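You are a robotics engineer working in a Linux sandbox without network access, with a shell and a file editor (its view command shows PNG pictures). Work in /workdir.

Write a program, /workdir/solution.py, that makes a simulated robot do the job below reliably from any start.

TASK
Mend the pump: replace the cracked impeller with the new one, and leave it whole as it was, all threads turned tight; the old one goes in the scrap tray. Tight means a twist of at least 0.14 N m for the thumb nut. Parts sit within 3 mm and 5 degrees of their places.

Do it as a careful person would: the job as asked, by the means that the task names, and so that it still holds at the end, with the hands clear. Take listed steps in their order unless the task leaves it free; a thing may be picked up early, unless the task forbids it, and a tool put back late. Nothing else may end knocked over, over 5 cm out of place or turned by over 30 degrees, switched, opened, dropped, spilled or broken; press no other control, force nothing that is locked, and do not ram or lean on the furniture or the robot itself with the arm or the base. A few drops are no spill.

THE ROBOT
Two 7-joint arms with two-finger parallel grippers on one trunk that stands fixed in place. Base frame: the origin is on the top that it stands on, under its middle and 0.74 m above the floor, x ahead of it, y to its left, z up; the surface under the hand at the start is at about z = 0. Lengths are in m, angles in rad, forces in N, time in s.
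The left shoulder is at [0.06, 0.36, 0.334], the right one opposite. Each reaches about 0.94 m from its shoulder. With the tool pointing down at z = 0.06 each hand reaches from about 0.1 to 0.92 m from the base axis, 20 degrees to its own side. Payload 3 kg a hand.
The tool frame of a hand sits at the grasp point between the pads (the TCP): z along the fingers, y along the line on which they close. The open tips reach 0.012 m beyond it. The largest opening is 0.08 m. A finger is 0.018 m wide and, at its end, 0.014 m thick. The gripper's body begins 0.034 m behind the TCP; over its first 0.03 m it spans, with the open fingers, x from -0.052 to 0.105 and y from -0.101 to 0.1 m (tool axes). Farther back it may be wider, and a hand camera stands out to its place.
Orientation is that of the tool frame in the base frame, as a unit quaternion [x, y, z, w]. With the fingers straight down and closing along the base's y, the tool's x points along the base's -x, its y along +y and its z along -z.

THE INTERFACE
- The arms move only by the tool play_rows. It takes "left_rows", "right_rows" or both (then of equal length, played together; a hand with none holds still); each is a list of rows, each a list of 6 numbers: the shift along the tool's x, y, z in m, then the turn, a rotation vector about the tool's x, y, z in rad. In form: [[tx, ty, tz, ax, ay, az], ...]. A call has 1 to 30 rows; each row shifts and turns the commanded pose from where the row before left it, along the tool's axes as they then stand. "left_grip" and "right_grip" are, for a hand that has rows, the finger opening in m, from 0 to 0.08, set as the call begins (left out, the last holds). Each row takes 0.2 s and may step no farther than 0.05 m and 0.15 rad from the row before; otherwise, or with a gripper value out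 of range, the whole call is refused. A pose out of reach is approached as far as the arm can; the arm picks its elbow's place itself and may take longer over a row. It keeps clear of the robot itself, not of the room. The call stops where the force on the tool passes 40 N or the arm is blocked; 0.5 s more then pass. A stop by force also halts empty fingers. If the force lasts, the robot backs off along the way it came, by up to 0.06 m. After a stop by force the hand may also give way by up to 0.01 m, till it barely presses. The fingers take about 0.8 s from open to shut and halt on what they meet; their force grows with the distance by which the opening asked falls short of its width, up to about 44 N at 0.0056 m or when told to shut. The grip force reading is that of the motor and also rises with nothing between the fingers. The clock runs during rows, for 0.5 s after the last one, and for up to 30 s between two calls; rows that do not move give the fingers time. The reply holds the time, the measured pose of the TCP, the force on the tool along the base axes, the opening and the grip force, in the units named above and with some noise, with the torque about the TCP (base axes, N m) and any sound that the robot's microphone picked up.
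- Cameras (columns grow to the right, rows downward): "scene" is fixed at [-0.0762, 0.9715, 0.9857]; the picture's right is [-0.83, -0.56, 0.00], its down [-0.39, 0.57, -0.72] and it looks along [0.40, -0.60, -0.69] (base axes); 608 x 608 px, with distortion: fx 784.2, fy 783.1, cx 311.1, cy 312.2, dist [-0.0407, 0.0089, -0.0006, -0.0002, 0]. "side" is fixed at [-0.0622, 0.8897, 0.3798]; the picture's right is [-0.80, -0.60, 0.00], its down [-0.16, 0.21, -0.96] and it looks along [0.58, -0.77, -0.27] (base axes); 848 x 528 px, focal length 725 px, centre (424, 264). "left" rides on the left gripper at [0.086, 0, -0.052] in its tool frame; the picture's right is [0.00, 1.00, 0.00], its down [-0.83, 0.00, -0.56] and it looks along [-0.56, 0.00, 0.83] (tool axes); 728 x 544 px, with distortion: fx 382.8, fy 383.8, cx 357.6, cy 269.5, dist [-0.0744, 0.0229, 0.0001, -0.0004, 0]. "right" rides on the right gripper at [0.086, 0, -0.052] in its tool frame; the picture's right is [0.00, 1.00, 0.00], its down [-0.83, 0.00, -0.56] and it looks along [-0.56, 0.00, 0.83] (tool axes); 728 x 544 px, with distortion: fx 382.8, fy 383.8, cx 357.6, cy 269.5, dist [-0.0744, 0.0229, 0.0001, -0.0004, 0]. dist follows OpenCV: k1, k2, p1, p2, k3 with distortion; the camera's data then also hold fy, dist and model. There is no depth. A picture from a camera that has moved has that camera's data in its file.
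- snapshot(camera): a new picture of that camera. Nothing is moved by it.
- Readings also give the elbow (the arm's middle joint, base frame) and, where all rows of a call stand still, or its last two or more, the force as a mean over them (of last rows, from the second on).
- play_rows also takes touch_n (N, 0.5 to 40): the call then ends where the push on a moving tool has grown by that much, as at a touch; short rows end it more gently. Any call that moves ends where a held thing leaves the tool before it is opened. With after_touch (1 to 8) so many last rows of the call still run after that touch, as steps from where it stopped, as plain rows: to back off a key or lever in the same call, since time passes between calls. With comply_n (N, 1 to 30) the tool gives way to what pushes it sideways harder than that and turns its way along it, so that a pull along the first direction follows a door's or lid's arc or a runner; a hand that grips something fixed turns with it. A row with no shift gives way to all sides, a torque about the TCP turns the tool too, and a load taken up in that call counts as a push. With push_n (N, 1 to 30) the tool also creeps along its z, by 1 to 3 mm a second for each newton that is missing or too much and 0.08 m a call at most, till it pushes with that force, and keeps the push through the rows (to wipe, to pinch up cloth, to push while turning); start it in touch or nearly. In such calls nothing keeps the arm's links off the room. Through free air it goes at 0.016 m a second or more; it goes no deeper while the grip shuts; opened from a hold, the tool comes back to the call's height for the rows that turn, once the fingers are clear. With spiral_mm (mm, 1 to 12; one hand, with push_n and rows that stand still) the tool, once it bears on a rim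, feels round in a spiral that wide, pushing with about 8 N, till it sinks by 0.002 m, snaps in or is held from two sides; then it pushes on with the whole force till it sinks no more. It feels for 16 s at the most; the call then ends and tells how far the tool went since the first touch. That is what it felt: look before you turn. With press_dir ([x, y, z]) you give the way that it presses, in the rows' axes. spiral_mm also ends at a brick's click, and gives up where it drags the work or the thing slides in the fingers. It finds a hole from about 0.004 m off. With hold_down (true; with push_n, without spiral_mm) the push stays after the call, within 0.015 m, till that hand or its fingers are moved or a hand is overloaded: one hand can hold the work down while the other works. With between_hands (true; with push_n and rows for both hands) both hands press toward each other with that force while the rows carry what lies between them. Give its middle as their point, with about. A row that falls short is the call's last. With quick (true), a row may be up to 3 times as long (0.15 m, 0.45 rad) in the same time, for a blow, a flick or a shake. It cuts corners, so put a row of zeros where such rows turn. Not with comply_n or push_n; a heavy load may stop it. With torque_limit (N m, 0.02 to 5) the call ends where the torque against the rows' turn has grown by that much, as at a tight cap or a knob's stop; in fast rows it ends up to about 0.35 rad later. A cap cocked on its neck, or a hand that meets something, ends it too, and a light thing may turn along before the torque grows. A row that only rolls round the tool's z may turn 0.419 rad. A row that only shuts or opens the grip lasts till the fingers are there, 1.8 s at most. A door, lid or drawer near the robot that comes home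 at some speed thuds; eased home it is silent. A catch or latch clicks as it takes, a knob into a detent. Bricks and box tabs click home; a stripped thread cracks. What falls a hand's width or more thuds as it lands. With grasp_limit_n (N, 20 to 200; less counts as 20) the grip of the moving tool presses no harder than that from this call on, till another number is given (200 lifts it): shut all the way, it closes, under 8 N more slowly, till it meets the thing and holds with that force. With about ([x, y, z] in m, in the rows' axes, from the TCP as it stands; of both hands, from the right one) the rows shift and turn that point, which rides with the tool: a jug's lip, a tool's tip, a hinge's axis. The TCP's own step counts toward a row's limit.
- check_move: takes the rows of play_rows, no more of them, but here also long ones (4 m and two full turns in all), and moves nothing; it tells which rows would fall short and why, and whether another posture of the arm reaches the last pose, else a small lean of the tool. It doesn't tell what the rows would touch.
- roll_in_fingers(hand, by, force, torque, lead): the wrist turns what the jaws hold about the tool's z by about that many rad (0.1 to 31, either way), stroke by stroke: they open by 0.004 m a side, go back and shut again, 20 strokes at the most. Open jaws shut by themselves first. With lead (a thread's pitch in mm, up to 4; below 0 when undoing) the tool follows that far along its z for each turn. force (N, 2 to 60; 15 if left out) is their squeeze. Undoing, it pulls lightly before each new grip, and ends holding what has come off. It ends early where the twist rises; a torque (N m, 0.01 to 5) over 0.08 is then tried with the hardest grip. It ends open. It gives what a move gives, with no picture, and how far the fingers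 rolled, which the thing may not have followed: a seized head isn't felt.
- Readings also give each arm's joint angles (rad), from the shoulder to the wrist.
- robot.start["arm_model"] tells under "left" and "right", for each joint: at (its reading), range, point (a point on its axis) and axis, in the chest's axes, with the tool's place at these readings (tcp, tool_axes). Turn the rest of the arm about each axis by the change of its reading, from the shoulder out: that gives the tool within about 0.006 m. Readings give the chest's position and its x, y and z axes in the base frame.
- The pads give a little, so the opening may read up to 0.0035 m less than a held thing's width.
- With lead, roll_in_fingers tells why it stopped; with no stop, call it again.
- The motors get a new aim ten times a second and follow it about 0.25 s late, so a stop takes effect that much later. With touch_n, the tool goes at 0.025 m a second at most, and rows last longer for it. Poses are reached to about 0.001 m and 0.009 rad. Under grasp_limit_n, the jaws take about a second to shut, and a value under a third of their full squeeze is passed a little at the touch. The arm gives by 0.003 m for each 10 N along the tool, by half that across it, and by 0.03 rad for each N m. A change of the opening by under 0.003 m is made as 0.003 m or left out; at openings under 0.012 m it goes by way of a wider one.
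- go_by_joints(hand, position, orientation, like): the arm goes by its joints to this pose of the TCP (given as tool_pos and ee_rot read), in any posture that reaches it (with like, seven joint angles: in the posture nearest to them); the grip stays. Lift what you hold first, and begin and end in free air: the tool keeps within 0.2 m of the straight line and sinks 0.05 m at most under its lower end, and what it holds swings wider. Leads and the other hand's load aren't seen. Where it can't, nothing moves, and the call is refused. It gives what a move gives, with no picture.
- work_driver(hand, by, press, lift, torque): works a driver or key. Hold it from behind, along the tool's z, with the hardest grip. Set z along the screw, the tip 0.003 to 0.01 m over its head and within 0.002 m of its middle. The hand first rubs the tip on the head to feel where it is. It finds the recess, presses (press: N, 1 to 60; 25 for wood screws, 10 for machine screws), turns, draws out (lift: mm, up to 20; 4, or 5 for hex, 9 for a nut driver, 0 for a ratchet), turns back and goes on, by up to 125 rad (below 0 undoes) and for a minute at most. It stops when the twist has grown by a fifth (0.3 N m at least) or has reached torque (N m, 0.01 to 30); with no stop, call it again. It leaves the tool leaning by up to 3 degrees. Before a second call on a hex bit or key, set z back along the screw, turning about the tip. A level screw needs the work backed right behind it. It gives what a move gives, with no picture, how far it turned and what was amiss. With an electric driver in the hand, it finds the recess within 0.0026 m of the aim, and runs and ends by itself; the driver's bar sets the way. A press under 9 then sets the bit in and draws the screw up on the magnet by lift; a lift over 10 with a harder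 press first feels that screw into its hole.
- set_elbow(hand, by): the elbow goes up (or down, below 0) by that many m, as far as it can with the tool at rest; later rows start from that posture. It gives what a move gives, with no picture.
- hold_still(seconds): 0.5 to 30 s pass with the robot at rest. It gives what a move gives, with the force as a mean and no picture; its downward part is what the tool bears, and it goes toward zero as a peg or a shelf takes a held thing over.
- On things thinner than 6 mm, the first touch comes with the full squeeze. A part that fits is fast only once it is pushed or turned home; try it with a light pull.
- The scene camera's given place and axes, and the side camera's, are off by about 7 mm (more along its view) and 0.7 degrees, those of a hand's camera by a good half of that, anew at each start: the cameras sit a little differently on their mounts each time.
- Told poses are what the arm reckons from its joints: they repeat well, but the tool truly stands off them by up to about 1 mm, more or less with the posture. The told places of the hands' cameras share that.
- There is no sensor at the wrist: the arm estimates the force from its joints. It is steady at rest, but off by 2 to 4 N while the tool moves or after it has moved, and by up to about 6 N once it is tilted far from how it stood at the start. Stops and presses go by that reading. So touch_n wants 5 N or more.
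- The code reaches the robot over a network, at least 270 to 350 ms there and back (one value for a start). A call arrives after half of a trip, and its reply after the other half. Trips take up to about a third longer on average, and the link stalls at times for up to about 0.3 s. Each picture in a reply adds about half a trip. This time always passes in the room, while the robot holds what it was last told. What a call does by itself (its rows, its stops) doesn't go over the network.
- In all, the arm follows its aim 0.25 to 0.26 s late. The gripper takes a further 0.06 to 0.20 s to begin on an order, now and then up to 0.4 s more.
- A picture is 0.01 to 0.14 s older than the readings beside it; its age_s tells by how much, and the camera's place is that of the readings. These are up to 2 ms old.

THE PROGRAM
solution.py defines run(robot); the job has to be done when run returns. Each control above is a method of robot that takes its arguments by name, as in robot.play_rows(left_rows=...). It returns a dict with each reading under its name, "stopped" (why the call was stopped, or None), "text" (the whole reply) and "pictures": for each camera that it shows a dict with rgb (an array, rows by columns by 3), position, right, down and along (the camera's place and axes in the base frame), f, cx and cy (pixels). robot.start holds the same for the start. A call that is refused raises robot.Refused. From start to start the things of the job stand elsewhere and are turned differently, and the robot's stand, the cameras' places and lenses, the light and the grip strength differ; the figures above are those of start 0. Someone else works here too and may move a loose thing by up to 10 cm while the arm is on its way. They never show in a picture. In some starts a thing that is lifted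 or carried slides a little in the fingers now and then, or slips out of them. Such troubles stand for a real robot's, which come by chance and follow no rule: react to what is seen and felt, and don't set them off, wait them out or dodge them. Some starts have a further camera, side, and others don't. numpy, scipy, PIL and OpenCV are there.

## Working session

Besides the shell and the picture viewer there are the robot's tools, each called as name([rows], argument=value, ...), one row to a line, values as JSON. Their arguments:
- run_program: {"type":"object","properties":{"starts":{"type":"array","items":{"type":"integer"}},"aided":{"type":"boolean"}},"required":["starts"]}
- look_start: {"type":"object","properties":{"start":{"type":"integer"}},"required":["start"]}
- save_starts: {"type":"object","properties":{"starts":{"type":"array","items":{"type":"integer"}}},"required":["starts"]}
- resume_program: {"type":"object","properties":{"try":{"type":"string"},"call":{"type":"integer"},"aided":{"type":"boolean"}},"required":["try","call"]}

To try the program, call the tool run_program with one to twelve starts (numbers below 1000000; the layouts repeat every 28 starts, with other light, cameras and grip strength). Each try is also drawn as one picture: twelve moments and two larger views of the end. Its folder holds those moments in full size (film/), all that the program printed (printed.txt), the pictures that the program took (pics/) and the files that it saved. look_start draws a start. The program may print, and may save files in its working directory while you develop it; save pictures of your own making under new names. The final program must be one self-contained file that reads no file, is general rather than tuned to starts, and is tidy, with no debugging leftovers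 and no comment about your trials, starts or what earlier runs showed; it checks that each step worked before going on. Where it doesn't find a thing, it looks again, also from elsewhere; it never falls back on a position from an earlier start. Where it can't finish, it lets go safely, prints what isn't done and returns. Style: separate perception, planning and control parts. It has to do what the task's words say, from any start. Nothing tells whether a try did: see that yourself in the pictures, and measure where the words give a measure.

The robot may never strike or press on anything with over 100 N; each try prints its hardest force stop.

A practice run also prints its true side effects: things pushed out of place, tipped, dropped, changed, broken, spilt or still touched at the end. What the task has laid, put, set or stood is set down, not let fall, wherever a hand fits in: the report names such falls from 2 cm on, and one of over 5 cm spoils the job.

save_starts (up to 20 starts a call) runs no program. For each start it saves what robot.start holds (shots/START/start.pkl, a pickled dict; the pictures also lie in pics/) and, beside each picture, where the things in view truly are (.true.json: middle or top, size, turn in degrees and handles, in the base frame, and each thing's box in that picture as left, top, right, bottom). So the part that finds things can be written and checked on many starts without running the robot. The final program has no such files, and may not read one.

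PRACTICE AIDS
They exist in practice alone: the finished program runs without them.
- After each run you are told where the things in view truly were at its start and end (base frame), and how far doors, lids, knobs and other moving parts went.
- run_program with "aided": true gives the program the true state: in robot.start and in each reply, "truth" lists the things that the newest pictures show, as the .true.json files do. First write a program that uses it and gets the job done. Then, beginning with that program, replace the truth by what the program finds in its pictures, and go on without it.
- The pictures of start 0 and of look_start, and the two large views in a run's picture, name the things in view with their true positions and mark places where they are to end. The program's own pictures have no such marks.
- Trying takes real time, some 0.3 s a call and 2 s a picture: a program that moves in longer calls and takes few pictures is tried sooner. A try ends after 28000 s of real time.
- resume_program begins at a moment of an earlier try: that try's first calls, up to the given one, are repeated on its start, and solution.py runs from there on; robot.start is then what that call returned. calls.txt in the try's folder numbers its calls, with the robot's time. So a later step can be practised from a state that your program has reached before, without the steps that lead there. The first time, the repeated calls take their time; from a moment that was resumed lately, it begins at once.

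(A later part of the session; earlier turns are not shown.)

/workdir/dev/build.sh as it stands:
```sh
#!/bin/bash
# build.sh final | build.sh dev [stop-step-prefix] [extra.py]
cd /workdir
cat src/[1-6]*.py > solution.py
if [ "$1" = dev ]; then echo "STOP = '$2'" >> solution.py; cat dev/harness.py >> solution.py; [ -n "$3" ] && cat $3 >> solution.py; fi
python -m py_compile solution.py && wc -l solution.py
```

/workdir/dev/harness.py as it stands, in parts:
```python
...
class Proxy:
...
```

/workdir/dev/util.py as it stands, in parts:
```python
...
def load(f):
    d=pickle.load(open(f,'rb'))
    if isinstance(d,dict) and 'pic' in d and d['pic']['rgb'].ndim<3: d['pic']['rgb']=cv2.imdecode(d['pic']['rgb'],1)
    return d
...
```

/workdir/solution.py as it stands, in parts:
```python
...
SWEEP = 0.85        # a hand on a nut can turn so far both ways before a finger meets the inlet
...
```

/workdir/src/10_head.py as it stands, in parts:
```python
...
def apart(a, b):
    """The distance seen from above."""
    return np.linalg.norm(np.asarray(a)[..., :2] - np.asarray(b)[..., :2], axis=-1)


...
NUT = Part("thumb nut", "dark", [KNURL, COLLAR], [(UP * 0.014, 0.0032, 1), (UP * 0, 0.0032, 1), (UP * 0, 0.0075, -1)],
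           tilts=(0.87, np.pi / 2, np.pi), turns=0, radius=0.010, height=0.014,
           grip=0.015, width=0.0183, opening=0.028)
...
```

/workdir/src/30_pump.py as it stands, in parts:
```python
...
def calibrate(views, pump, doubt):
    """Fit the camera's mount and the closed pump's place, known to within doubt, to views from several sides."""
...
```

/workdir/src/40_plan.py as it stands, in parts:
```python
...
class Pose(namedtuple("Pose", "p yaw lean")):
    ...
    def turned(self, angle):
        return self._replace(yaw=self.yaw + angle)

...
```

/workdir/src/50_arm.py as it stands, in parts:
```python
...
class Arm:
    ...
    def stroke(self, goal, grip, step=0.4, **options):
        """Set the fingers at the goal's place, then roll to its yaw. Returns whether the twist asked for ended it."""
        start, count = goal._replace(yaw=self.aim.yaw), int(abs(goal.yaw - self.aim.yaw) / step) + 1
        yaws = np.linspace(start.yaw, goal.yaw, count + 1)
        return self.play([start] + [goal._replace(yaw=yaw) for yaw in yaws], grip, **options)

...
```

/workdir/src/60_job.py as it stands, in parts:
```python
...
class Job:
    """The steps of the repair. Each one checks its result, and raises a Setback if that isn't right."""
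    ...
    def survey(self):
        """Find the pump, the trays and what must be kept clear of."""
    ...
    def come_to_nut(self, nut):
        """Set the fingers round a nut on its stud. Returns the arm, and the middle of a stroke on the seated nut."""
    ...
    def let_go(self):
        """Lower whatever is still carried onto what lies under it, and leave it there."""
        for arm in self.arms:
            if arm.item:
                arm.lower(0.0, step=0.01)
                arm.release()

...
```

View /tmp/s306.png

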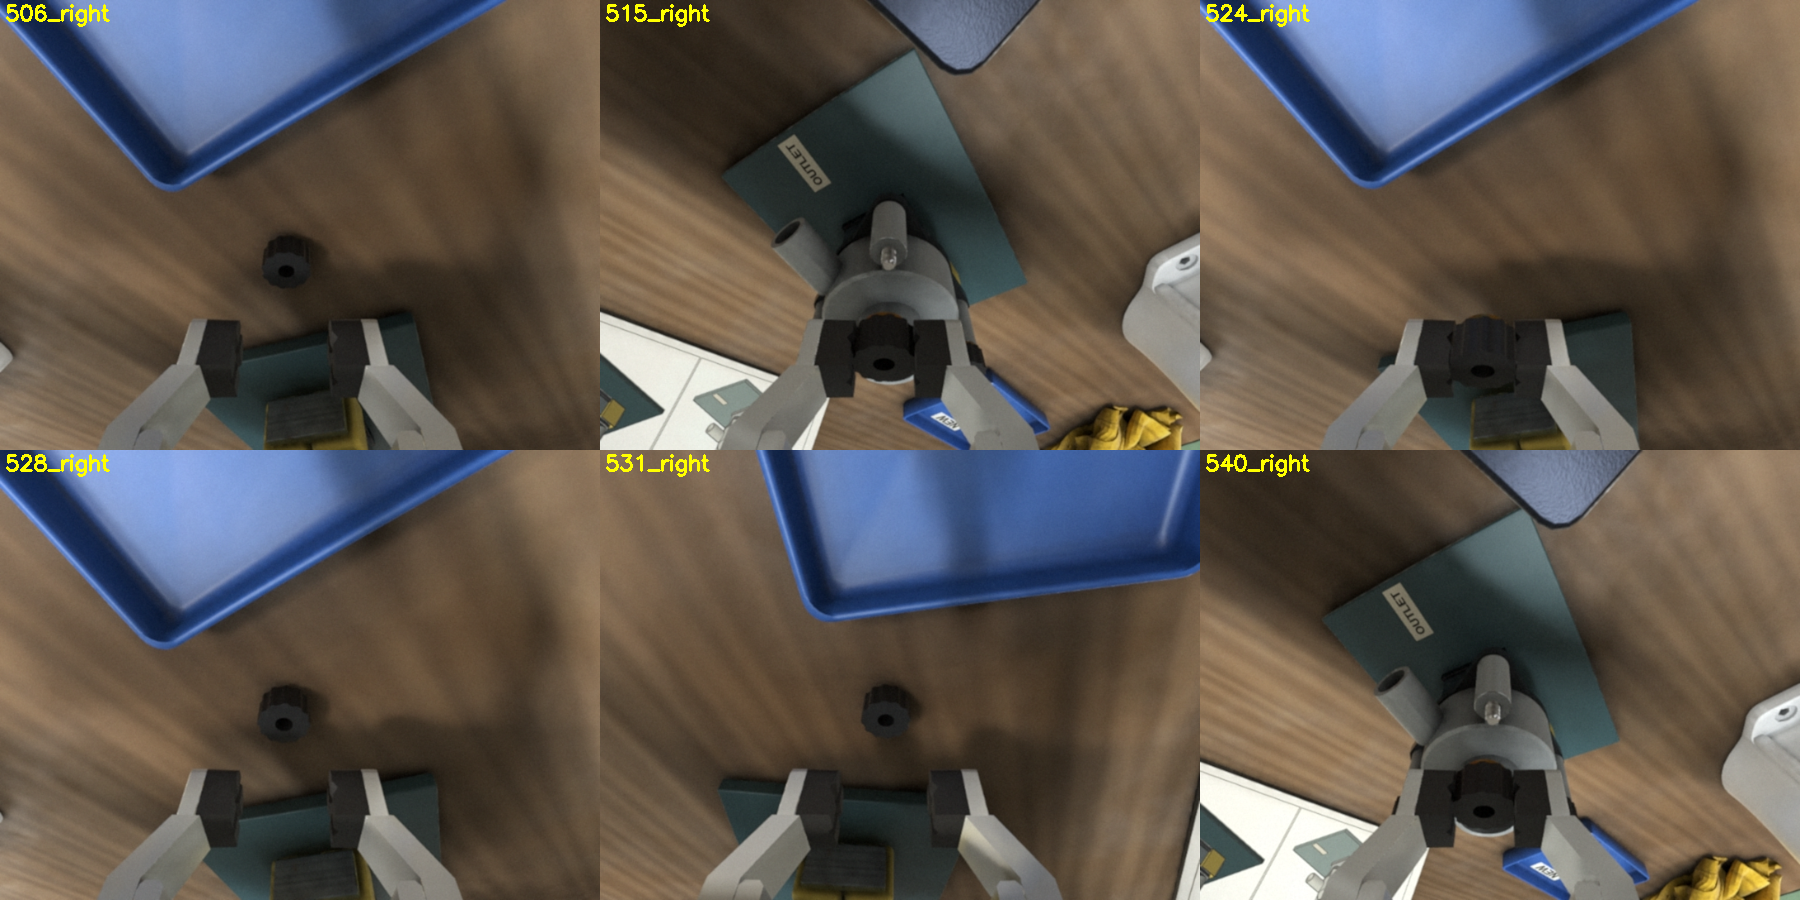

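```bash
cd /workdir; python dev/lg.py 026_start35 474 486 nut | cut -c1-230; echo; python dev/lg.py 029_start28 431 442 nut| cut -c1-230; echo; python dev/lg.py 025_start29 492 503 nut| cut -c1-230; echo; python dev/lg.py 026_start55 478 487 nut| cut -c1-230;  echo; python dev/lg.py 029_start38 257 263 | cut -c1-230
```

```text
474 r lower [ 0.2123 -0.0351  0.108 ] e[-0.2  0.1  0. ] y2.28 l0.00 F[-0.9  0.3  3.7] Mz0.06 op0.0207 STOP T[0.214, -0.036, 0.103] 66 90
475 r feel_round [ 0.2117 -0.046   0.103 ] e[0. 0. 0.] y2.28 l0.00 F[-10.4  -8.   12. ] Mz-0.07 op0.0204 the right tool went since the first touch: [-0.0007, -0.0108, -0.0046] T[0.213, -0.047, 0.098] 5 96
476 r stroke [ 0.2123 -0.0438  0.0995] e[ 0.6  2.2 -2.2] y0.53 l-0.00 F[-8.7  0.6  3.1] Mz0.21 op0.0204 T[0.211, -0.045, 0.095] -88 95
477 r rise [ 0.2127 -0.0442  0.102 ] e[ 1.   1.8 -3.7] y0.53 l-0.00 F[-6.5  3.7 -3.2] Mz0.14 op0.0204 T[0.212, -0.045, 0.097] -88 95
478 r stroke [ 0.2154 -0.0334  0.1135] e[ 2.9  1.8 -2.5] y2.28 l0.00 F[-0.5 -1.2  1. ] Mz-0.02 op0.0204 T[0.217, -0.034, 0.109] 3 97
479 r bear_on [ 0.2154 -0.0334  0.1134] e[ 2.9  1.8 -2.6] y2.28 l0.00 F[ 1.8 -1.2  1.5] Mz0.01 op0.0204 T[0.217, -0.034, 0.109] 3 97
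480 r lower [ 0.2156 -0.0335  0.1086] e[ 3.1  1.7 -2.4] y2.28 l0.00 F[-1.   2.   2.7] Mz0.01 op0.0204 T[0.217, -0.035, 0.104] 3 97
481 r lower [ 0.2156 -0.0331  0.1079] e[3.1 2.1 0. ] y2.28 l0.00 F[-0.7  0.2  5.2] Mz0.09 op0.0204 STOP T[0.217, -0.034, 0.103] 3 97
482 r feel_round [ 0.2163 -0.0322  0.1069] e[0. 0. 0.] y2.28 l0.00 F[ 0.4 -1.1  8.1] Mz-0.03 op0.0201 the right tool went since the first touch: [0.0006, 0.0007, -0.001] T[0.218, -0.033, 0.102] 69 88
483 r stroke [ 0.2292 -0.0178  0.1167] e[0. 0. 0.] y0.55 l0.00 F[ 0.3 -1.2  2.8] Mz0.19 op0.0000 STOP stopped in row 4 (right hand): the force on the tool passed its limit at 60 N (the reading heard: thud|stops so far: 1, the hard
484 r grip [ 0.2286 -0.0184  0.1161] e[-0.6 -0.6 -0.6] y2.07 l-0.05 F[-0.2 -0.2  2.4] Mz0.13 op0.0119 stops so far: 1, the hardest at 60 N T[0.257, -0.12, 0.078] 18 17
485 r rise [ 0.2285 -0.0186  0.1511] e[-0.7 -0.8 -0.6] y2.07 l-0.05 F[-1.2 -1.1  2. ] Mz0.02 op0.0119 stops so far: 1, the hardest at 60 N T[0.257, -0.12, 0.078] 18 17
486 r J [ 0.4498 -0.3505  0.6603] e[-0.3 -0.5  0.3] y0.03 l0.00 F[-0.9  0.6  1.5] Mz0.07 op0.0119 stops so far: 1, the hardest at 60 N T[0.257, -0.12, 0.078] 18 17

431 r J [0.2384 0.1174 0.1351] e[-0.4  0.1  0.1] y0.26 l0.00 F[-0.8  0.   0.1] Mz-0.26 op0.0180 T[0.239, 0.117, 0.127] -96 0
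432 look bring>hover T[0.316, 0.096, 0.091] -31 0 T[0.295, 0.173, 0.091] -39 0 T[0.239, 0.117, 0.127] -96 0
433 r stroke [0.239  0.1188 0.1352] e[0.2 0.2 0.2] y1.12 l0.00 F[-1.  -0.2  0.7] Mz-0.31 op0.0180 T[0.239, 0.119, 0.127] -47 0
434 r bear_on [0.2391 0.1188 0.1351] e[0.3 0.2 0.1] y1.12 l0.00 F[-1.2  0.2  0.8] Mz-0.26 op0.0180 T[0.239, 0.119, 0.127] -46 0
435 r lower [0.2385 0.1186 0.1107] e[-0.3  0.  -0.3] y1.12 l0.00 F[0.5 0.1 0.1] Mz-0.20 op0.0180 T[0.239, 0.119, 0.103] -46 0
436 r lower [0.2387 0.1192 0.1079] e[-0.1  0.6  0. ] y1.12 l0.00 F[0.  0.3 1.6] Mz-0.27 op0.0180 STOP T[0.239, 0.119, 0.1] -46 0
437 r stroke [0.2384 0.118  0.1065] e[0. 0. 0.] y-0.58 l0.00 F[0.  2.2 0.5] Mz-0.22 op0.0184 STOP stopped in row 7 (right hand): the force on the tool passed its limit at 40 N (the reading stops so far: 1, the hardest at 40 N T[0.
438 r recover [0.2383 0.1175 0.1516] e[-0.1 -0.5  0.1] y-0.26 l0.01 F[-0.1 -0.8 -0.2] Mz-0.34 op0.0184 stops so far: 1, the hardest at 40 N T[0.239, 0.117, 0.144] -124 1
439 r J [0.1934 0.0164 0.0993] e[ 0.1  0.5 -0.4] y0.84 l-0.00 F[0.3 0.3 0.6] Mz-0.35 op0.0184 stops so far: 1, the hardest at 40 N T[0.193, 0.016, 0.092] -62 1
440 r lower [0.1932 0.0156 0.0548] e[-0.1 -0.3  0.1] y0.84 l-0.00 F[ 0.3 -0.2 -0.1] Mz-0.26 op0.0184 stops so far: 1, the hardest at 40 N T[0.193, 0.015, 0.047] -61 1
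441 look park>set_down T[0.315, 0.097, 0.091] -32 0 T[0.295, 0.174, 0.091] -40 0 T[0.193, 0.016, 0.047] -61 1
442 r lower [0.1932 0.0164 0.0149] e[-0.1  0.5  0. ] y0.84 l-0.00 F[0.7 0.2 0.5] Mz-0.13 op0.0184 STOP stops so far: 1, the hardest at 40 N T[0.193, 0.016, 0.007] -61 0

492 r stroke [ 0.2614 -0.1005  0.1011] e[ 0.   1.  -0.6] y2.44 l0.00 F[0.2 1.2 0.7] Mz0.02 op0.0283 T[0.261, -0.102, 0.094] 88 0
493 r stroke [ 0.2608 -0.1019  0.1004] e[-0.6 -0.4 -1.3] y0.74 l0.00 F[-2.7 -0.4 -0.3] Mz0.10 op0.0182 T[0.261, -0.102, 0.093] -10 0
494 r stroke [ 0.2613 -0.1004  0.1011] e[-0.1  1.1 -0.3] y2.44 l0.00 F[0.5 0.8 1.5] Mz0.10 op0.0281 T[0.261, -0.102, 0.093] -10 0
495 r stroke [ 0.2613 -0.1014  0.1002] e[-0.1  0.1 -1.2] y0.74 l0.00 F[ 1.4 -1.9 -0.3] Mz-0.03 op0.0185 T[0.261, -0.102, 0.093] -108 0
496 r stroke [ 0.261  -0.1006  0.101 ] e[-0.4  0.9 -0.2] y2.44 l0.00 F[0.8 1.5 0.3] Mz0.02 op0.0286 T[0.261, -0.102, 0.093] -108 0
497 r stroke [ 0.2609 -0.102   0.1   ] e[-0.5 -0.5 -1.2] y0.74 l0.00 F[ 1.1 -1.   1.4] Mz-0.01 op0.0182 T[0.261, -0.102, 0.093] 155 0
498 r stroke [ 0.261  -0.1002  0.1002] e[-0.4  1.3 -0.7] y2.44 l0.00 F[-0.5  0.2 -2.1] Mz0.07 op0.0281 T[0.261, -0.102, 0.093] 155 0
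499 r stroke [ 0.2609 -0.1017  0.0998] e[-0.5 -0.2 -1.1] y0.74 l0.00 F[ 4.5 -3.2 -1.3] Mz0.09 op0.0184 T[0.261, -0.102, 0.093] 58 0
500 r stroke [ 0.2612 -0.1008  0.1002] e[-0.2  0.7 -0.4] y2.44 l0.00 F[-0.6  1.6 -2. ] Mz0.08 op0.0284 T[0.261, -0.102, 0.093] 57 0
501 r stroke [ 0.2599 -0.1021  0.0999] e[0. 0. 0.] y0.74 l0.00 F[-2.3  1.7  1.3] Mz0.06 op0.0185 STOP stopped in row 1 (right hand): the force on the tool passed its limit at 40 N (the reading stops so far: 1, the hardest at 40 N 
502 r grip [ 0.2599 -0.1021  0.0998] e[ 0.   0.  -0.1] y2.44 l0.00 F[ 0.7  2.2 -0.3] Mz0.13 op0.0304 stops so far: 1, the hardest at 40 N T[0.26, -0.103, 0.093] 58 0
503 r rise [ 0.2596 -0.1024  0.1354] e[-0.3 -0.3  0.5] y2.44 l0.00 F[ 1.2  2.9 -3.6] Mz0.01 op0.0304 stops so far: 1, the hardest at 40 N T[0.26, -0.103, 0.093] 58 0

478 r stroke [ 0.2327 -0.0268  0.1004] e[0.  0.5 0. ] y2.49 l0.00 F[ 0.5 -1.8 -1.3] Mz0.04 op0.0282 T[0.233, -0.028, 0.092] 39 0
479 r stroke [ 0.2326 -0.0278  0.1   ] e[-0.1 -0.5 -0.4] y0.79 l0.00 F[-1.2 -3.3  1. ] Mz0.07 op0.0186 T[0.232, -0.028, 0.092] -58 0
480 r stroke [ 0.2327 -0.0271  0.0998] e[ 0.   0.2 -0.3] y2.49 l0.00 F[-1.1 -0.8 -0.7] Mz0.07 op0.0285 T[0.232, -0.028, 0.092] -58 0
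481 r stroke [ 0.2322 -0.0278  0.0993] e[-0.5 -0.5 -0.8] y0.79 l0.00 F[-0.1 -3.5  0.3] Mz0.20 op0.0186 T[0.232, -0.028, 0.092] -156 0
482 r stroke [ 0.2328 -0.0268  0.0992] e[ 0.1  0.5 -0.6] y2.49 l0.00 F[-1.  -1.3 -1.4] Mz0.13 op0.0285 T[0.232, -0.028, 0.092] -156 0
483 r stroke [ 0.232  -0.028   0.0985] e[-0.7 -0.7 -1.3] y0.79 l0.00 F[ 0.8 -3.2 -0.6] Mz0.03 op0.0182 T[0.232, -0.028, 0.092] 106 0
484 r stroke [ 0.2325 -0.0269  0.0992] e[-0.2  0.4 -0.3] y2.49 l0.00 F[-0.7 -0.8 -2. ] Mz0.06 op0.0283 T[0.232, -0.028, 0.092] 107 0
485 r stroke [ 0.2316 -0.0284  0.0988] e[0. 0. 0.] y0.79 l0.00 F[-0.7 -0.6 -0.2] Mz0.18 op0.0186 STOP stopped in row 1 (right hand): the force on the tool passed its limit at 40 N (the reading stops so far: 1, the hardest at 40 N 
486 r grip [ 0.2316 -0.0284  0.0987] e[ 0.   0.  -0.1] y2.49 l-0.00 F[-0.1  0.  -0.7] Mz0.20 op0.0306 stops so far: 1, the hardest at 40 N T[0.232, -0.029, 0.092] 107 0
487 r rise [ 0.2314 -0.0285  0.1334] e[-0.2 -0.1 -0.4] y2.49 l-0.00 F[ 0.3 -0.9 -4. ] Mz0.07 op0.0306 stops so far: 1, the hardest at 40 N T[0.232, -0.029, 0.092] 107 0

257 look fetch>pick_up
258 r pick_up [0.3512 0.339  0.0703] e[-0.4 -0.2  1.1] y1.18 l0.00 F[-1.  -1.   1.2] Mz0.09 op0.0260
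259 r lower [0.3518 0.3391 0.0303] e[ 0.2 -0.1  1.1] y1.18 l0.00 F[-0.8 -0.9  0.1] Mz0.12 op0.0260
260 r grip [0.3518 0.339  0.0303] e[ 0.2 -0.2  1.1] y1.18 l0.00 F[-0.7 -0.8  0.3] Mz0.11 op0.0122
261 r rise [0.3516 0.3395 0.0315] e[0. 0. 0.] y1.18 l0.00 F[ 0.1 -2.1  2. ] Mz0.02 op0.0124 STOP stopped in row 1 (right hand): the force on the tool passed its limit at 40 N (the reading stops so far: 1, the hardest at 40 N
262 r recover [0.3516 0.3395 0.0771] e[0.  0.  0.6] y1.17 l-0.00 F[-0.4 -1.   0.8] Mz-0.23 op0.0124 stops so far: 1, the hardest at 40 N
263 r J [0.2368 0.1324 0.0658] e[-0.4 -0.2 -0.5] y4.76 l-0.00 F[-1.  -1.1  0.4] Mz-0.06 op0.0124 stops so far: 1, the hardest at 40 N
```

```bash
cd /workdir; python - <<'E'
import pickle,glob,numpy as np
np.set_printoptions(precision=1,suppress=True,linewidth=200)
rows=[]
for f in sorted(glob.glob('/workdir/runs/0[2-4]*/log.pkl')):
    run=f.split('/')[-2]
    if run[:3]<'026': continue
    try: L=pickle.load(open(f,'rb'))
    except Exception as e: continue
    for i,e in enumerate(L):
        if e['stack'][-2:]==['start_nut','stroke'] and 'hand' in e and L[i-1]['stack'][-3:-1]==['bear_on','lower']:
            h=e['hand']; p=L[i-1]['r']
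            caught = i+2<len(L) and 'holds_fast' in L[i+2]['stack']
            rows.append((run,e['n'],p[h+'_tool_pos'][2]*1e3,p[h+'_contact_force'][2],e['r'][h+'_tool_pos'][2]*1e3,np.array(e['r'][h+'_contact_force']),bool(e['r']['stopped']),caught,bool(p['stopped'])))
print(len(rows),'caught',sum(r[7] for r in rows))
z=np.array([r[2] for r in rows]); print(np.histogram(z,np.arange(101,110,0.5)))
for r in rows:
    if r[6] or not r[7] or r[2]>106 or not r[8]: print(r)
E
```

```text
107 caught 96
(array([ 0,  0,  0,  0,  0,  0,  9, 37, 27,  6,  5,  6,  9,  1,  4,  1,  1]), array([101. , 101.5, 102. , 102.5, 103. , 103.5, 104. , 104.5, 105. , 105.5, 106. , 106.5, 107. , 107.5, 108. , 108.5, 109. , 109.5]))
('026_start28', 334, 105.1, -2.5, 105.1, array([ 2.9, -2.2, -0.2]), False, False, True)
('026_start28', 465, 107.39999999999999, 1.2, 104.89999999999999, array([ 2.2, -1.5, -0.7]), False, True, True)
('026_start35', 320, 108.0, 1.1, 106.2, array([-0.8, -1.6,  0. ]), False, False, True)
('026_start35', 469, 108.10000000000001, 1.8, 108.0, array([0.6, 1.6, 3.7]), False, False, True)
('026_start40', 392, 106.5, 0.5, 106.2, array([ 0.1, -1.2,  2.7]), False, True, True)
('026_start40', 455, 107.39999999999999, 0.4, 104.80000000000001, array([-2.5, -5.1,  0.8]), False, True, True)
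('026_start53', 432, 106.1, 0.7, 105.30000000000001, array([-0.8, -1.8, -0.2]), False, True, True)
('026_start55', 316, 107.2, -0.3, 106.89999999999999, array([ 3.2, -0.3, -0.5]), False, True, True)
('026_start55', 379, 106.1, 1.0, 105.80000000000001, array([-3.4,  0.5,  4.8]), False, True, True)
('026_start58', 459, 107.1, -0.6, 104.7, array([-0.4, -5.7, -1.7]), False, True, True)
('029_start28', 437, 107.89999999999999, 1.6, 106.5, array([0. , 2.2, 0.5]), True, False, True)
('029_start28', 460, 108.2, 1.6, 105.0, array([-0.2,  0.2, -3.3]), False, True, True)
('029_start51', 442, 109.2, 1.7, 106.6, array([-1.5, -5.1,  0.8]), False, True, True)
('030_start0', 524, 109.7, 1.1, 109.10000000000001, array([0.3, 1.6, 0.8]), False, False, True)
('030_start29', 443, 106.89999999999999, 0.3, 105.5, array([1.5, 2.5, 0.9]), False, True, True)
('030_start29', 594, 108.2, 2.7, 108.2, array([-0.1,  1.2,  3. ]), False, False, True)
('031_start1', 355, 108.89999999999999, 1.5, 108.8, array([1.2, 0.6, 3.8]), False, False, True)
('031_start14', 399, 106.30000000000001, -1.0, 106.0, array([0.5, 0. , 4.4]), False, True, True)
('031_start2', 386, 106.7, 0.5, 104.80000000000001, array([ 4.4, -2.2, -2.9]), False, True, True)
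('031_start5', 322, 106.89999999999999, 0.9, 105.0, array([ 3.7,  3.1, -1.5]), False, True, True)
('031_start9', 356, 106.89999999999999, 0.5, 104.80000000000001, array([ 2. , -1.9, -2.7]), False, True, True)
('037_start103', 436, 106.39999999999999, -0.5, 106.30000000000001, array([ 5.3, -2. , -1.3]), False, False, True)
('037_start223', 328, 107.1, 0.4, 105.7, array([6.1, 2.5, 0.4]), False, False, True)
('037_start223', 462, 107.39999999999999, 0.9, 104.6, array([-1.6, -0.4, -2.9]), False, True, True)
('037_start240', 371, 107.39999999999999, 1.1, 104.7, array([3.3, 3.4, 0.7]), False, True, True)
('040_start304', 401, 106.39999999999999, 1.2, 106.30000000000001, array([-6.5, -1.8,  4.3]), False, True, True)
('040_start305', 374, 106.6, -1.4, 104.2, array([-2.9,  3.7, -1.4]), False, True, True)
('040_start305', 448, 107.2, 0.4, 105.30000000000001, array([ 1.3, -2.9, -2. ]), False, False, True)
('040_start305', 454, 105.80000000000001, 0.4, 104.89999999999999, array([ 2.4, -3.2, -1.2]), False, False, True)
('040_start305', 460, 105.1, 3.0, 105.0, array([-1. , -6.9,  8.4]), False, True, False)
('040_start306', 455, 107.2, 2.7, 104.7, array([-1.2, -3.5, -0.2]), False, True, True)
```

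```bash
cd /workdir; cat dev/mkr.sh; python dev/lg.py 040_start306 500 552 nut tighten_nut | cut -c1-200 | tail -32; tail -2 runs/039_start306/calls.txt runs/039_start304/calls.txt
cat > dev/torque.py <<'E'

# ---- after a finished try: twist each nut slowly both ways and read the torque ----
def run(robot):
    P = Proxy(robot)
    print('keys', 'arm_model' in robot.start)
    job = Job(P)
    job.survey(); job.calibrate()
    def truth(arm):
        v = P.snapshot(camera=arm.hand)
        t = [t for t in v.get('truth', []) if 'nut' in t['name'] and 'centre' in t]
        t = sorted(t, key=lambda t: apart(np.array(t['centre']), arm.tool.p))[:1]
        return t and t[0]['yaw']
    for k, nut in enumerate(job.scene.nuts, 1):
        arm, middle = job.come_to_nut(nut)
        def mz():
            r = P.hold_still(seconds=1.0); return r[arm.hand + '_moment'][2]
        zero, yaw0, out = mz(), truth(arm), []
        for angle in (0.04, 0.08, 0.12, 0.2, 0.3):
            arm.stroke(middle.turned(-angle), 0.0, 0.02)
            out.append('%.2f rad: %.2f' % (angle, mz() - zero))
        print('nut', k, '|', '; '.join(out), '| true turn of the nut', yaw0, '->', truth(arm))
        arm.let_go(NUT)
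E
dev/build.sh dev "" dev/torque.py
```

```text
#!/bin/bash
# mkr.sh script start : resume experiment on top of src
cd /workdir
cat src/[1-6]*.py > solution.py
echo "STOP = ''" >> solution.py; cat dev/harness.py >> solution.py
python - "$2" >> solution.py <<'P'
import pickle,sys
s=pickle.load(open(f'shots/{sys.argv[1]}/start.pkl','rb'))
print('START =',repr({'arm_model':s['arm_model']}))
P
cat >> solution.py <<'P'
def truth(r, name, near=None):
    t = [t for t in r.get('truth', []) if t['name'] == name and 'centre' in t]
    if near is not None: t = sorted(t, key=lambda t: np.linalg.norm(np.array(t['centre'][:2]) - near[:2]))
    return (t[0]['centre'], t[0]['yaw'], t[0]['tilt']) if t else None
def run(robot):
    P = Proxy(robot); P.start = dict(START, **robot.start)
    try: experiment(P, Job(P))
    finally: pickle.dump(LOG, open('log.pkl', 'wb'))
P
cat $1 >> solution.py
python -m py_compile solution.py
519 r swing [0.2186 0.0668 0.1492] e[-0.3 -0.3  0.8] y2.77 l0.00 F[-1.5 -1.6  1.9] Mz-0.13 op0.0285 T[0.219, 0.067, 0.091] -60 0
520 r J [0.168  0.1298 0.1483] e[-0.2  0.1 -0.1] y1.73 l0.00 F[-1.  -0.5  0.9] Mz-0.01 op0.0285 T[0.169, 0.129, 0.091] -13 0
522 look come_to_nut>hover T[0.219, 0.067, 0.091] -60 0 T[0.169, 0.129, 0.091] -13 0 T[0.14, 0.055, 0.091] -5 0
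523 r come_to_nut [0.1692 0.1289 0.1349] e[-0.2 -0.2 -0.1] y1.72 l0.00 F[-0.7 -0.7  1.4] Mz0.03 op0.0285 T[0.169, 0.129, 0.091] -13 0
524 r lower [0.1697 0.1292 0.099 ] e[0.3 0.1 0. ] y1.72 l0.00 F[0.3 0.4 2.1] Mz-0.05 op0.0285 T[0.169, 0.129, 0.091] -13 0
525 r grip [0.1687 0.129  0.099 ] e[-0.7 -0.1  0. ] y1.72 l0.00 F[-3.5 -1.4  1.8] Mz-0.05 op0.0183 T[0.168, 0.129, 0.091] -13 0
526 r stroke [0.1701 0.1286 0.0993] e[ 0.7 -0.5  0.3] y2.57 l0.00 F[-0.2 -0.2  0.8] Mz-0.02 op0.0282 T[0.168, 0.129, 0.091] -13 0
527 r stroke [0.1685 0.1295 0.0991] e[-0.9  0.4  0.1] y0.87 l0.00 F[-4.1 -1.8  0.7] Mz0.18 op0.0183 T[0.168, 0.129, 0.091] -61 0
528 r stroke [0.1699 0.1293 0.0993] e[0.5 0.2 0.3] y2.57 l0.00 F[-2.4 -0.1 -0.6] Mz-0.03 op0.0282 T[0.168, 0.129, 0.091] -62 0
529 r stroke [0.1685 0.1293 0.0986] e[-0.9  0.2 -0.4] y0.87 l0.00 F[-3.  -2.2  1.6] Mz0.26 op0.0183 T[0.168, 0.129, 0.091] -62 0
530 r stroke [0.1696 0.1292 0.0995] e[0.2 0.1 0.5] y2.57 l0.00 F[-2.3 -2.   1.2] Mz-0.01 op0.0282 T[0.168, 0.129, 0.091] -62 0
531 r stroke [0.1684 0.1295 0.099 ] e[-1.   0.4  0. ] y0.87 l0.00 F[-3.3 -1.   1.5] Mz0.22 op0.0183 T[0.168, 0.129, 0.091] -63 0
532 r stroke [0.1696 0.129  0.0989] e[ 0.2 -0.1 -0.1] y1.72 l0.00 F[-1.1 -1.9  1.9] Mz-0.01 op0.0282 T[0.168, 0.129, 0.091] -63 0
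533 r stroke [0.1682 0.129  0.0988] e[0. 0. 0.] y1.32 l0.00 F[-2.   0.   1.3] Mz-0.02 op0.0186 STOP T[0.168, 0.129, 0.091] -63 0
534 r grip [0.1682 0.1289 0.0988] e[ 0.  -0.1  0. ] y1.71 l-0.00 F[-1.1  0.4  0.5] Mz0.06 op0.0285 T[0.168, 0.129, 0.091] -63 0
535 r rise [0.1679 0.1284 0.1333] e[-0.3 -0.6 -0.5] y1.71 l-0.00 F[-0.6 -0.8  0.2] Mz-0.15 op0.0285 T[0.168, 0.129, 0.091] -63 0
536 r grip [0.168  0.1285 0.1331] e[-0.2 -0.5 -0.7] y1.71 l-0.00 F[-0.8 -0.8  0. ] Mz-0.16 op0.0285 T[0.168, 0.129, 0.091] -63 0
537 r J [0.1405 0.0549 0.1357] e[-0.   0.1  0.7] y0.68 l0.00 F[-0.1  2.   0.4] Mz0.03 op0.0285 T[0.139, 0.055, 0.091] -5 0
538 look come_to_nut>hover T[0.218, 0.067, 0.091] -59 0 T[0.168, 0.129, 0.091] -63 0 T[0.139, 0.055, 0.091] -5 0
539 r come_to_nut [0.1405 0.0549 0.1356] e[ 0.4 -0.5  0.6] y0.68 l0.00 F[-0.1  1.9  0.4] Mz0.04 op0.0285 T[0.139, 0.055, 0.091] -5 0
540 r lower [0.14   0.0552 0.0989] e[-0.1 -0.2 -0.1] y0.68 l0.00 F[ 0.6 -0.9  1.1] Mz0.02 op0.0285 T[0.139, 0.055, 0.091] -5 0
541 r grip [0.1398 0.0552 0.0989] e[-0.3 -0.2 -0.1] y0.68 l0.00 F[-0.7  0.3  1.7] Mz-0.01 op0.0183 T[0.14, 0.055, 0.091] -6 0
542 r stroke [0.1399 0.0551 0.0987] e[-0.2 -0.3 -0.3] y1.53 l0.00 F[-3.7 -0.3 -0.4] Mz-0.03 op0.0285 T[0.14, 0.055, 0.091] -6 0
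543 r stroke [0.1399 0.0549 0.0987] e[-0.2 -0.5 -0.3] y-0.17 l0.00 F[1.  2.1 0.2] Mz0.07 op0.0183 T[0.14, 0.055, 0.091] -74 0
544 r stroke [0.1398 0.0557 0.099 ] e[-0.3  0.3  0. ] y1.53 l0.00 F[-2.  -0.5  0.7] Mz-0.03 op0.0282 T[0.14, 0.055, 0.091] -74 0
545 r stroke [0.1401 0.055  0.0987] e[-0.  -0.4 -0.3] y-0.17 l0.00 F[ 1.5 -1.5  0.5] Mz0.13 op0.0183 T[0.139, 0.055, 0.091] -78 0
546 r stroke [0.1398 0.0553 0.0994] e[-0.3 -0.1  0.4] y1.53 l0.00 F[-1.   0.5  3.3] Mz-0.11 op0.0282 T[0.139, 0.055, 0.091] -78 0
547 r stroke [0.1402 0.0548 0.0992] e[ 0.1 -0.6  0.2] y-0.17 l0.00 F[0.4 0.1 1.3] Mz0.15 op0.0183 T[0.139, 0.055, 0.091] -78 0
548 r stroke [0.1394 0.0549 0.099 ] e[-0.7 -0.5  0. ] y0.68 l0.00 F[-3.1  0.3  1.3] Mz-0.01 op0.0282 T[0.139, 0.055, 0.091] -78 0
549 r stroke [0.1402 0.0556 0.099 ] e[0. 0. 0.] y0.28 l0.00 F[-1.3  0.2  0.9] Mz-0.10 op0.0183 STOP T[0.139, 0.055, 0.091] -78 0
550 r grip [0.1401 0.0556 0.0989] e[-0.1  0.  -0.1] y0.66 l-0.00 F[-1.8 -0.8  0.5] Mz0.01 op0.0282 T[0.139, 0.055, 0.091] -78 0
551 r rise [0.1401 0.0552 0.1339] e[-0.1 -0.4 -0.1] y0.66 l-0.00 F[-1.5  0.   0.8] Mz-0.07 op0.0282 T[0.139, 0.055, 0.091] -78 0
1779 solution.pytail: option used in invalid context -- 2
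```

```bash
cd /workdir; tail -n 1 runs/039_start306/calls.txt; tail -n 1 runs/039_start304/calls.txt; ls shots | head -40 | tr '\n' ' '
cat > dev/torque.py <<'E'
def experiment(P, job):
    job.survey(); job.calibrate()
    for k, nut in enumerate(job.scene.nuts, 1):
        arm, middle = job.come_to_nut(nut)
        def mz():
            r = P.hold_still(seconds=1.0); return r[arm.hand + '_moment'][2], truth(r, 'thumb nut', arm.tool.p)
        (zero, t0), out = mz(), []
        for angle in (0.03, 0.06, 0.1, 0.15, 0.25, 0.4):
            arm.stroke(middle.turned(-angle), 0.0, 0.02)
            m, t = mz(); out.append('%.2f rad: %.2f Nm (nut at %s)' % (angle, m - zero, t and t[1]))
        print('nut', k, 'at', t0 and t0[1], '|', '; '.join(out))
        arm.let_go(NUT)
E
dev/mkr.sh dev/torque.py 26; wc -l solution.py
```

```text
584 1401.5 s go_by_joints
603 1429.0 s go_by_joints
0 1 10 103 11 12 13 14 15 16 17 18 19 2 20 200 201 202 203 204 205 206 207 208 209 21 210 211 212 213 214 215 216 217 218 219 22 220 221 222 1778 solution.py
```

resume_program(try="039_start306", call=584, aided=true)

```text
start 306: the program ran to its end; ended at 1560 s after 86 calls; force stops 1, the hardest at 40 N; side effects: none; picture: runs/041_start306/film.png
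truly, at the start (base frame, m): pump jig middle [0.176, 0.085, 0.047], turned -110.0 degrees; pump housing middle [0.182, 0.075, 0.081], turned -110.0 degrees; new impeller middle [0.315, 0.37, 0.015], turned -100.0 degrees; thumb nut middle [0.219, 0.069, 0.091], turned -110.0 degrees; thumb nut middle [0.168, 0.131, 0.091], turned -110.0 degrees; thumb nut middle [0.14, 0.056, 0.091], turned -110.0 degrees; cracked impeller middle [0.176, 0.085, 0.068], turned -110.0 degrees; scrap top [0.249, -0.227, 0.004], turned -75.0 degrees; pump leaflet middle [0.508, -0.029, 0.133], turned -85.0 degrees; spares tray middle [0.319, 0.334, 0.01], turned -100.0 degrees; yellow t-shirt middle [0.275, 0.564, 0.035], its own corners (two of the hem, then the upper outer ends) [[0.28, 0.644, 0.002], [0.298, 0.568, 0.001], [0.177, 0.547, 0.001], [0.348, 0.624, 0.003]], the middle of its top edge [0.222, 0.472, 0.002], 17% lying open; scrap tray middle [0.249, -0.227, 0.01], turned -75.0 degrees
truly, at the end (base frame, m): pump jig middle [0.177, 0.084, 0.047], turned -115.0 degrees; pump housing middle [0.182, 0.073, 0.081], turned -115.0 degrees; new impeller middle [0.177, 0.084, 0.068], turned -103.0 degrees; thumb nut middle [0.219, 0.065, 0.091], turned -32.0 degrees; thumb nut middle [0.173, 0.13, 0.091], turned -50.0 degrees; thumb nut middle [0.14, 0.058, 0.091], turned -76.0 degrees; cracked impeller middle [0.252, -0.23, 0.015], turned -49.0 degrees; scrap top [0.249, -0.228, 0.004], turned -75.0 degrees; scrap tray middle [0.249, -0.228, 0.01], turned -75.0 degrees; spares tray middle [0.319, 0.334, 0.01], turned -100.0 degrees; pump leaflet middle [0.508, -0.029, 0.133], turned -85.0 degrees; yellow t-shirt middle [0.275, 0.564, 0.035], its own corners (two of the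 hem, then the upper outer ends) [[0.28, 0.644, 0.002], [0.298, 0.568, 0.001], [0.177, 0.547, 0.001], [0.348, 0.624, 0.003]], the middle of its top edge [0.222, 0.472, 0.002], 17% lying open
nut 1 at -31.0 | 0.03 rad: 0.19 Nm (nut at -32.0); 0.06 rad: 0.18 Nm (nut at -32.0); 0.10 rad: 0.22 Nm (nut at -32.0); 0.15 rad: 0.20 Nm (nut at -32.0); 0.25 rad: 0.16 Nm (nut at -32.0); 0.40 rad: 0.12 Nm (nut at -32.0)
nut 2 at -50.0 | 0.03 rad: 0.18 Nm (nut at -50.0); 0.06 rad: 0.04 Nm (nut at -50.0); 0.10 rad: 0.09 Nm (nut at -50.0); 0.15 rad: 0.00 Nm (nut at -50.0); 0.25 rad: 0.07 Nm (nut at -50.0); 0.40 rad: 0.10 Nm (nut at -50.0)
nut 3 at -73.0 | 0.03 rad: 0.04 Nm (nut at -73.0); 0.06 rad: 0.05 Nm (nut at -74.0); 0.10 rad: -0.12 Nm (nut at -74.0); 0.15 rad: 0.08 Nm (nut at -74.0); 0.25 rad: -0.02 Nm (nut at -75.0); 0.40 rad: -0.04 Nm (nut at -75.0)
```

```bash
cd /workdir; cat > dev/torque.py <<'E'
def experiment(P, job):
    job.survey(); job.calibrate()
    for k, nut in enumerate(job.scene.nuts, 1):
        arm, middle = job.come_to_nut(nut)
        def yaw():
            t = truth(P.last, 'thumb nut', arm.tool.p); return t and t[1]
        left = yaw(); print('nut', k, 'left by the program at', left)
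        def rel(): return int((yaw() - left + 180) % 360 - 180)
        for limit in (0.14, 0.14, 0.2, 0.28):
            arm.stroke(middle.turned(-SWEEP), NUT.opening)
            arm.stroke(middle.turned(SWEEP), 0.0)
            start, stops = rel(), []
            for _ in range(6):
                if not arm.stroke(middle.turned(-SWEEP), 0.0, 0.06, torque_limit=limit): break
                stops.append(rel())
                if rel() < 5: break
            print('  limit', limit, 'undone to', start, 'stops at', stops, 'then', rel())
            for _ in range(2):
                arm.stroke(middle.turned(SWEEP), NUT.opening); arm.stroke(middle.turned(-SWEEP), 0.0)
        arm.let_go(NUT)
E
dev/mkr.sh dev/torque.py 26; wc -l solution.py
python - <<'E'
import pickle,glob,numpy as np
# torque read just after a closed stroke, less that after the open stroke before it: free-running against slipping
for f in sorted(glob.glob('/workdir/runs/0[2-4]*/log.pkl')):
    run=f.split('/')[-2]
    if run[:3] not in ('026','029','037','040'): continue
    L=pickle.load(open(f,'rb')); free,slip=[],[]
    def ny(e):
        p=np.array(e['r'][e['hand']+'_tool_pos']); t=[t for t in e['r'].get('truth',[]) if 'nut' in t['name'] and 'centre' in t]
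        t=sorted(t,key=lambda t:np.linalg.norm(np.array(t['centre'])-p))[:1]; return t[0]['yaw'] if t else None
    for a,b in zip(L,L[1:]):
        if b['stack'][-2:]==['turn_nut','stroke'] and b['kw'].get(b['hand']+'_grip')==0 and ('fit_nut' in b['stack'] or 'tighten_nut' in b['stack']):
            ya,yb=ny(a),ny(b)
            if ya is None or yb is None: continue
            d=abs((yb-ya+180)%360-180); m=b['r'][b['hand']+'_moment'][2]-a['r'][b['hand']+'_moment'][2]
            (free if d>90 else slip if d<6 else []).append(m)
    if slip: print(run,'free %.2f±%.2f (%d)  slip %.2f±%.2f (%d)'%(np.mean(free),np.std(free),len(free),np.mean(slip),np.std(slip),len(slip)))
E
```

```text
1786 solution.py
026_start28 free 0.00±0.08 (63)  slip 0.19±0.12 (6)
026_start31 free 0.02±0.08 (63)  slip 0.26±0.11 (6)
026_start39 free -0.01±0.12 (63)  slip 0.27±0.13 (6)
026_start40 free 0.02±0.08 (64)  slip 0.27±0.07 (6)
026_start45 free 0.00±0.10 (63)  slip 0.28±0.16 (6)
026_start53 free 0.01±0.10 (64)  slip 0.16±0.08 (5)
026_start55 free -0.01±0.13 (63)  slip 0.19±0.11 (7)
026_start58 free -0.02±0.11 (64)  slip 0.14±0.08 (5)
029_start28 free 0.00±0.12 (63)  slip 0.19±0.10 (6)
029_start35 free 0.01±0.10 (63)  slip 0.24±0.07 (6)
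029_start38 free 0.02±0.11 (64)  slip 0.25±0.06 (5)
029_start42 free -0.00±0.14 (63)  slip 0.19±0.08 (6)
029_start51 free 0.00±0.10 (64)  slip 0.29±0.07 (6)
029_start70 free 0.01±0.11 (63)  slip 0.15±0.15 (6)
037_start103 free -0.01±0.11 (63)  slip 0.28±0.14 (6)
037_start223 free 0.01±0.07 (63)  slip 0.14±0.12 (5)
037_start224 free 0.01±0.08 (63)  slip 0.27±0.09 (6)
037_start240 free -0.00±0.09 (63)  slip 0.24±0.08 (6)
040_start304 free 0.01±0.13 (63)  slip 0.14±0.04 (6)
040_start305 free 0.01±0.10 (65)  slip 0.32±0.03 (4)
040_start306 free 0.00±0.09 (63)  slip 0.21±0.11 (6)
040_start309 free 0.02±0.09 (63)  slip 0.24±0.06 (6)
```

resume_program(try="039_start306", call=584, aided=true)

```text
start 306: the program crashed; ended at 1462 s after 32 calls; force stops 0; side effects: dp nut0 is still touched; picture: runs/042_start306/film.png
truly, at the start (base frame, m): pump jig middle [0.176, 0.085, 0.047], turned -110.0 degrees; pump housing middle [0.182, 0.075, 0.081], turned -110.0 degrees; new impeller middle [0.315, 0.37, 0.015], turned -100.0 degrees; thumb nut middle [0.219, 0.069, 0.091], turned -110.0 degrees; thumb nut middle [0.168, 0.131, 0.091], turned -110.0 degrees; thumb nut middle [0.14, 0.056, 0.091], turned -110.0 degrees; cracked impeller middle [0.176, 0.085, 0.068], turned -110.0 degrees; scrap top [0.249, -0.227, 0.004], turned -75.0 degrees; pump leaflet middle [0.508, -0.029, 0.133], turned -85.0 degrees; spares tray middle [0.319, 0.334, 0.01], turned -100.0 degrees; yellow t-shirt middle [0.275, 0.564, 0.035], its own corners (two of the hem, then the upper outer ends) [[0.28, 0.644, 0.002], [0.298, 0.568, 0.001], [0.177, 0.547, 0.001], [0.348, 0.624, 0.003]], the middle of its top edge [0.222, 0.472, 0.002], 17% lying open; scrap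 tray middle [0.249, -0.227, 0.01], turned -75.0 degrees
truly, at the end (base frame, m): pump jig middle [0.177, 0.084, 0.047], turned -115.0 degrees; pump housing middle [0.182, 0.073, 0.081], turned -115.0 degrees; new impeller middle [0.177, 0.084, 0.068], turned -103.0 degrees; thumb nut middle [0.219, 0.065, 0.091], turned 67.0 degrees; thumb nut middle [0.173, 0.13, 0.091], turned -50.0 degrees; thumb nut middle [0.14, 0.058, 0.091], turned -73.0 degrees; cracked impeller middle [0.252, -0.23, 0.015], turned -49.0 degrees; scrap top [0.249, -0.228, 0.004], turned -75.0 degrees; pump leaflet middle [0.508, -0.029, 0.133], turned -85.0 degrees; spares tray middle [0.319, 0.334, 0.01], turned -100.0 degrees; scrap tray middle [0.249, -0.228, 0.01], turned -75.0 degrees; yellow t-shirt middle [0.275, 0.564, 0.035], its own corners (two of the hem, then the upper outer ends) [[0.28, 0.644, 0.002], [0.298, 0.568, 0.001], [0.177, 0.547, 0.001], [0.348, 0.624, 0.003]], the middle of its top edge [0.222, 0.472, 0.002], 17% lying open
nut 1 left by the program at -31.0
Traceback (most recent call last):
  File "solution.py", line 1765, in run
    try: experiment(P, Job(P))
         ~~~~~~~~~~^^^^^^^^^^^
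  File "solution.py", line 1780, in experiment
    if not arm.stroke(middle.turned(-SWEEP), 0.0, 0.06, torque_limit=limit): break
           ~~~~~~~~~~^^^^^^^^^^^^^^^^^^^^^^^^^^^^^^^^^^^^^^^^^^^^^^^^^^^^^^
  File "solution.py", line 1133, in stroke
    return self.play([start] + [goal._replace(yaw=yaw) for yaw in yaws], grip, **options)
           ~~~~~~~~~^^^^^^^^^^^^^^^^^^^^^^^^^^^^^^^^^^^^^^^^^^^^^^^^^^^^^^^^^^^^^^^^^^^^^
  File "solution.py", line 1101, in play
    return self.order(self.robot.play_rows, poses[-1], **options)
           ~~~~~~~~~~^^^^^^^^^^^^^^^^^^^^^^^^^^^^^^^^^^^^^^^^^^^^
  File "solution.py", line 1724, in order
    try: return _order(self, control, goal, **kw)
                ~~~~~~^^^^^^^^^^^^^^^^^^^^^^^^^^^
  File "solution.py", line 1077, in order
    reply = control(**arguments)
  File "solution.py", line 1716, in call
    r = getattr(s.robot, name)(**kw)
Refused: the rows must be a list of 1 to 30 entries
```

```bash
cd /workdir; sed -i 's/0.0, 0.06, torque_limit/0.0, 0.07, torque_limit/' dev/torque.py; dev/mkr.sh dev/torque.py 26; wc -l solution.py
```

```text
1786 solution.py
```

resume_program(try="039_start306", call=584, aided=true)

```text
start 306: the program ran to its end; ended at 1759 s after 147 calls; force stops 0; side effects: none; picture: runs/043_start306/film.png
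truly, at the start (base frame, m): pump jig middle [0.176, 0.085, 0.047], turned -110.0 degrees; pump housing middle [0.182, 0.075, 0.081], turned -110.0 degrees; new impeller middle [0.315, 0.37, 0.015], turned -100.0 degrees; thumb nut middle [0.219, 0.069, 0.091], turned -110.0 degrees; thumb nut middle [0.168, 0.131, 0.091], turned -110.0 degrees; thumb nut middle [0.14, 0.056, 0.091], turned -110.0 degrees; cracked impeller middle [0.176, 0.085, 0.068], turned -110.0 degrees; scrap top [0.249, -0.227, 0.004], turned -75.0 degrees; pump leaflet middle [0.508, -0.029, 0.133], turned -85.0 degrees; spares tray middle [0.319, 0.334, 0.01], turned -100.0 degrees; yellow t-shirt middle [0.275, 0.564, 0.035], its own corners (two of the hem, then the upper outer ends) [[0.28, 0.644, 0.002], [0.298, 0.568, 0.001], [0.177, 0.547, 0.001], [0.348, 0.624, 0.003]], the middle of its top edge [0.222, 0.472, 0.002], 17% lying open; scrap tray middle [0.249, -0.227, 0.01], turned -75.0 degrees
truly, at the end (base frame, m): pump jig middle [0.176, 0.082, 0.047], turned -117.0 degrees; pump housing middle [0.181, 0.071, 0.081], turned -117.0 degrees; new impeller middle [0.176, 0.082, 0.068], turned -105.0 degrees; thumb nut middle [0.217, 0.061, 0.091], turned -69.0 degrees; thumb nut middle [0.174, 0.128, 0.091], turned -88.0 degrees; thumb nut middle [0.138, 0.057, 0.091], turned -76.0 degrees; cracked impeller middle [0.252, -0.23, 0.015], turned -49.0 degrees; scrap top [0.249, -0.228, 0.004], turned -75.0 degrees; scrap tray middle [0.249, -0.228, 0.01], turned -75.0 degrees; spares tray middle [0.319, 0.334, 0.01], turned -100.0 degrees; pump leaflet middle [0.508, -0.029, 0.133], turned -85.0 degrees; yellow t-shirt middle [0.275, 0.564, 0.035], its own corners (two of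 the hem, then the upper outer ends) [[0.28, 0.644, 0.002], [0.298, 0.568, 0.001], [0.177, 0.547, 0.001], [0.348, 0.624, 0.003]], the middle of its top edge [0.222, 0.472, 0.002], 17% lying open
nut 1 left by the program at -31.0
  limit 0.14 undone to 98 stops at [] then 0
  limit 0.14 undone to 50 stops at [-20] then -20
  limit 0.2 undone to 51 stops at [-22] then -22
  limit 0.28 undone to 51 stops at [-19] then -19
nut 2 left by the program at -51.0
  limit 0.14 undone to 98 stops at [79, 75, 73, 73] then 0
  limit 0.14 undone to 55 stops at [-1] then -1
  limit 0.2 undone to 56 stops at [-12] then -12
  limit 0.28 undone to 56 stops at [-24] then -24
nut 3 left by the program at -74.0
  limit 0.14 undone to 92 stops at [32, 19] then 5
  limit 0.14 undone to 93 stops at [45, 41] then 5
  limit 0.2 undone to 92 stops at [49, 48, 45] then 5
  limit 0.28 undone to 92 stops at [21] then 5
```

```bash
cd /workdir
cat > dev/torque.py <<'E'
def experiment(P, job):
    job.survey(); job.calibrate()
    for k, nut in enumerate(job.scene.nuts, 1):
        arm, middle = job.come_to_nut(nut)
        def yaw():
            t = truth(P.last, 'thumb nut', arm.tool.p); return t and t[1]
        def mz(): return P.last[arm.hand + '_moment'][2]
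        left = yaw(); print('nut', k, 'left by the program at', left)
        def rel(): return int((yaw() - left + 180) % 360 - 180)
        def tighten(start):
            arm.stroke(middle.turned(start), NUT.opening); m0 = mz()
            arm.stroke(middle.turned(-SWEEP), 0.0)
            return '%d (%.2f)' % (rel(), mz() - m0)
        print('  more strokes', [tighten(s) for s in (SWEEP, SWEEP - 0.17, SWEEP - 0.34, SWEEP)])
        for undo in (0.2, 0.4, 0.6, 0.9, 1.3, 1.7):
            arm.stroke(middle.turned(-SWEEP), NUT.opening)
            arm.stroke(middle.turned(-SWEEP + undo), 0.0); u = rel()
            print('  undone to', u, '->', [tighten(SWEEP) for _ in range(2)])
        arm.let_go(NUT)
E
dev/mkr.sh dev/torque.py 26; wc -l solution.py
```

```text
1785 solution.py
```

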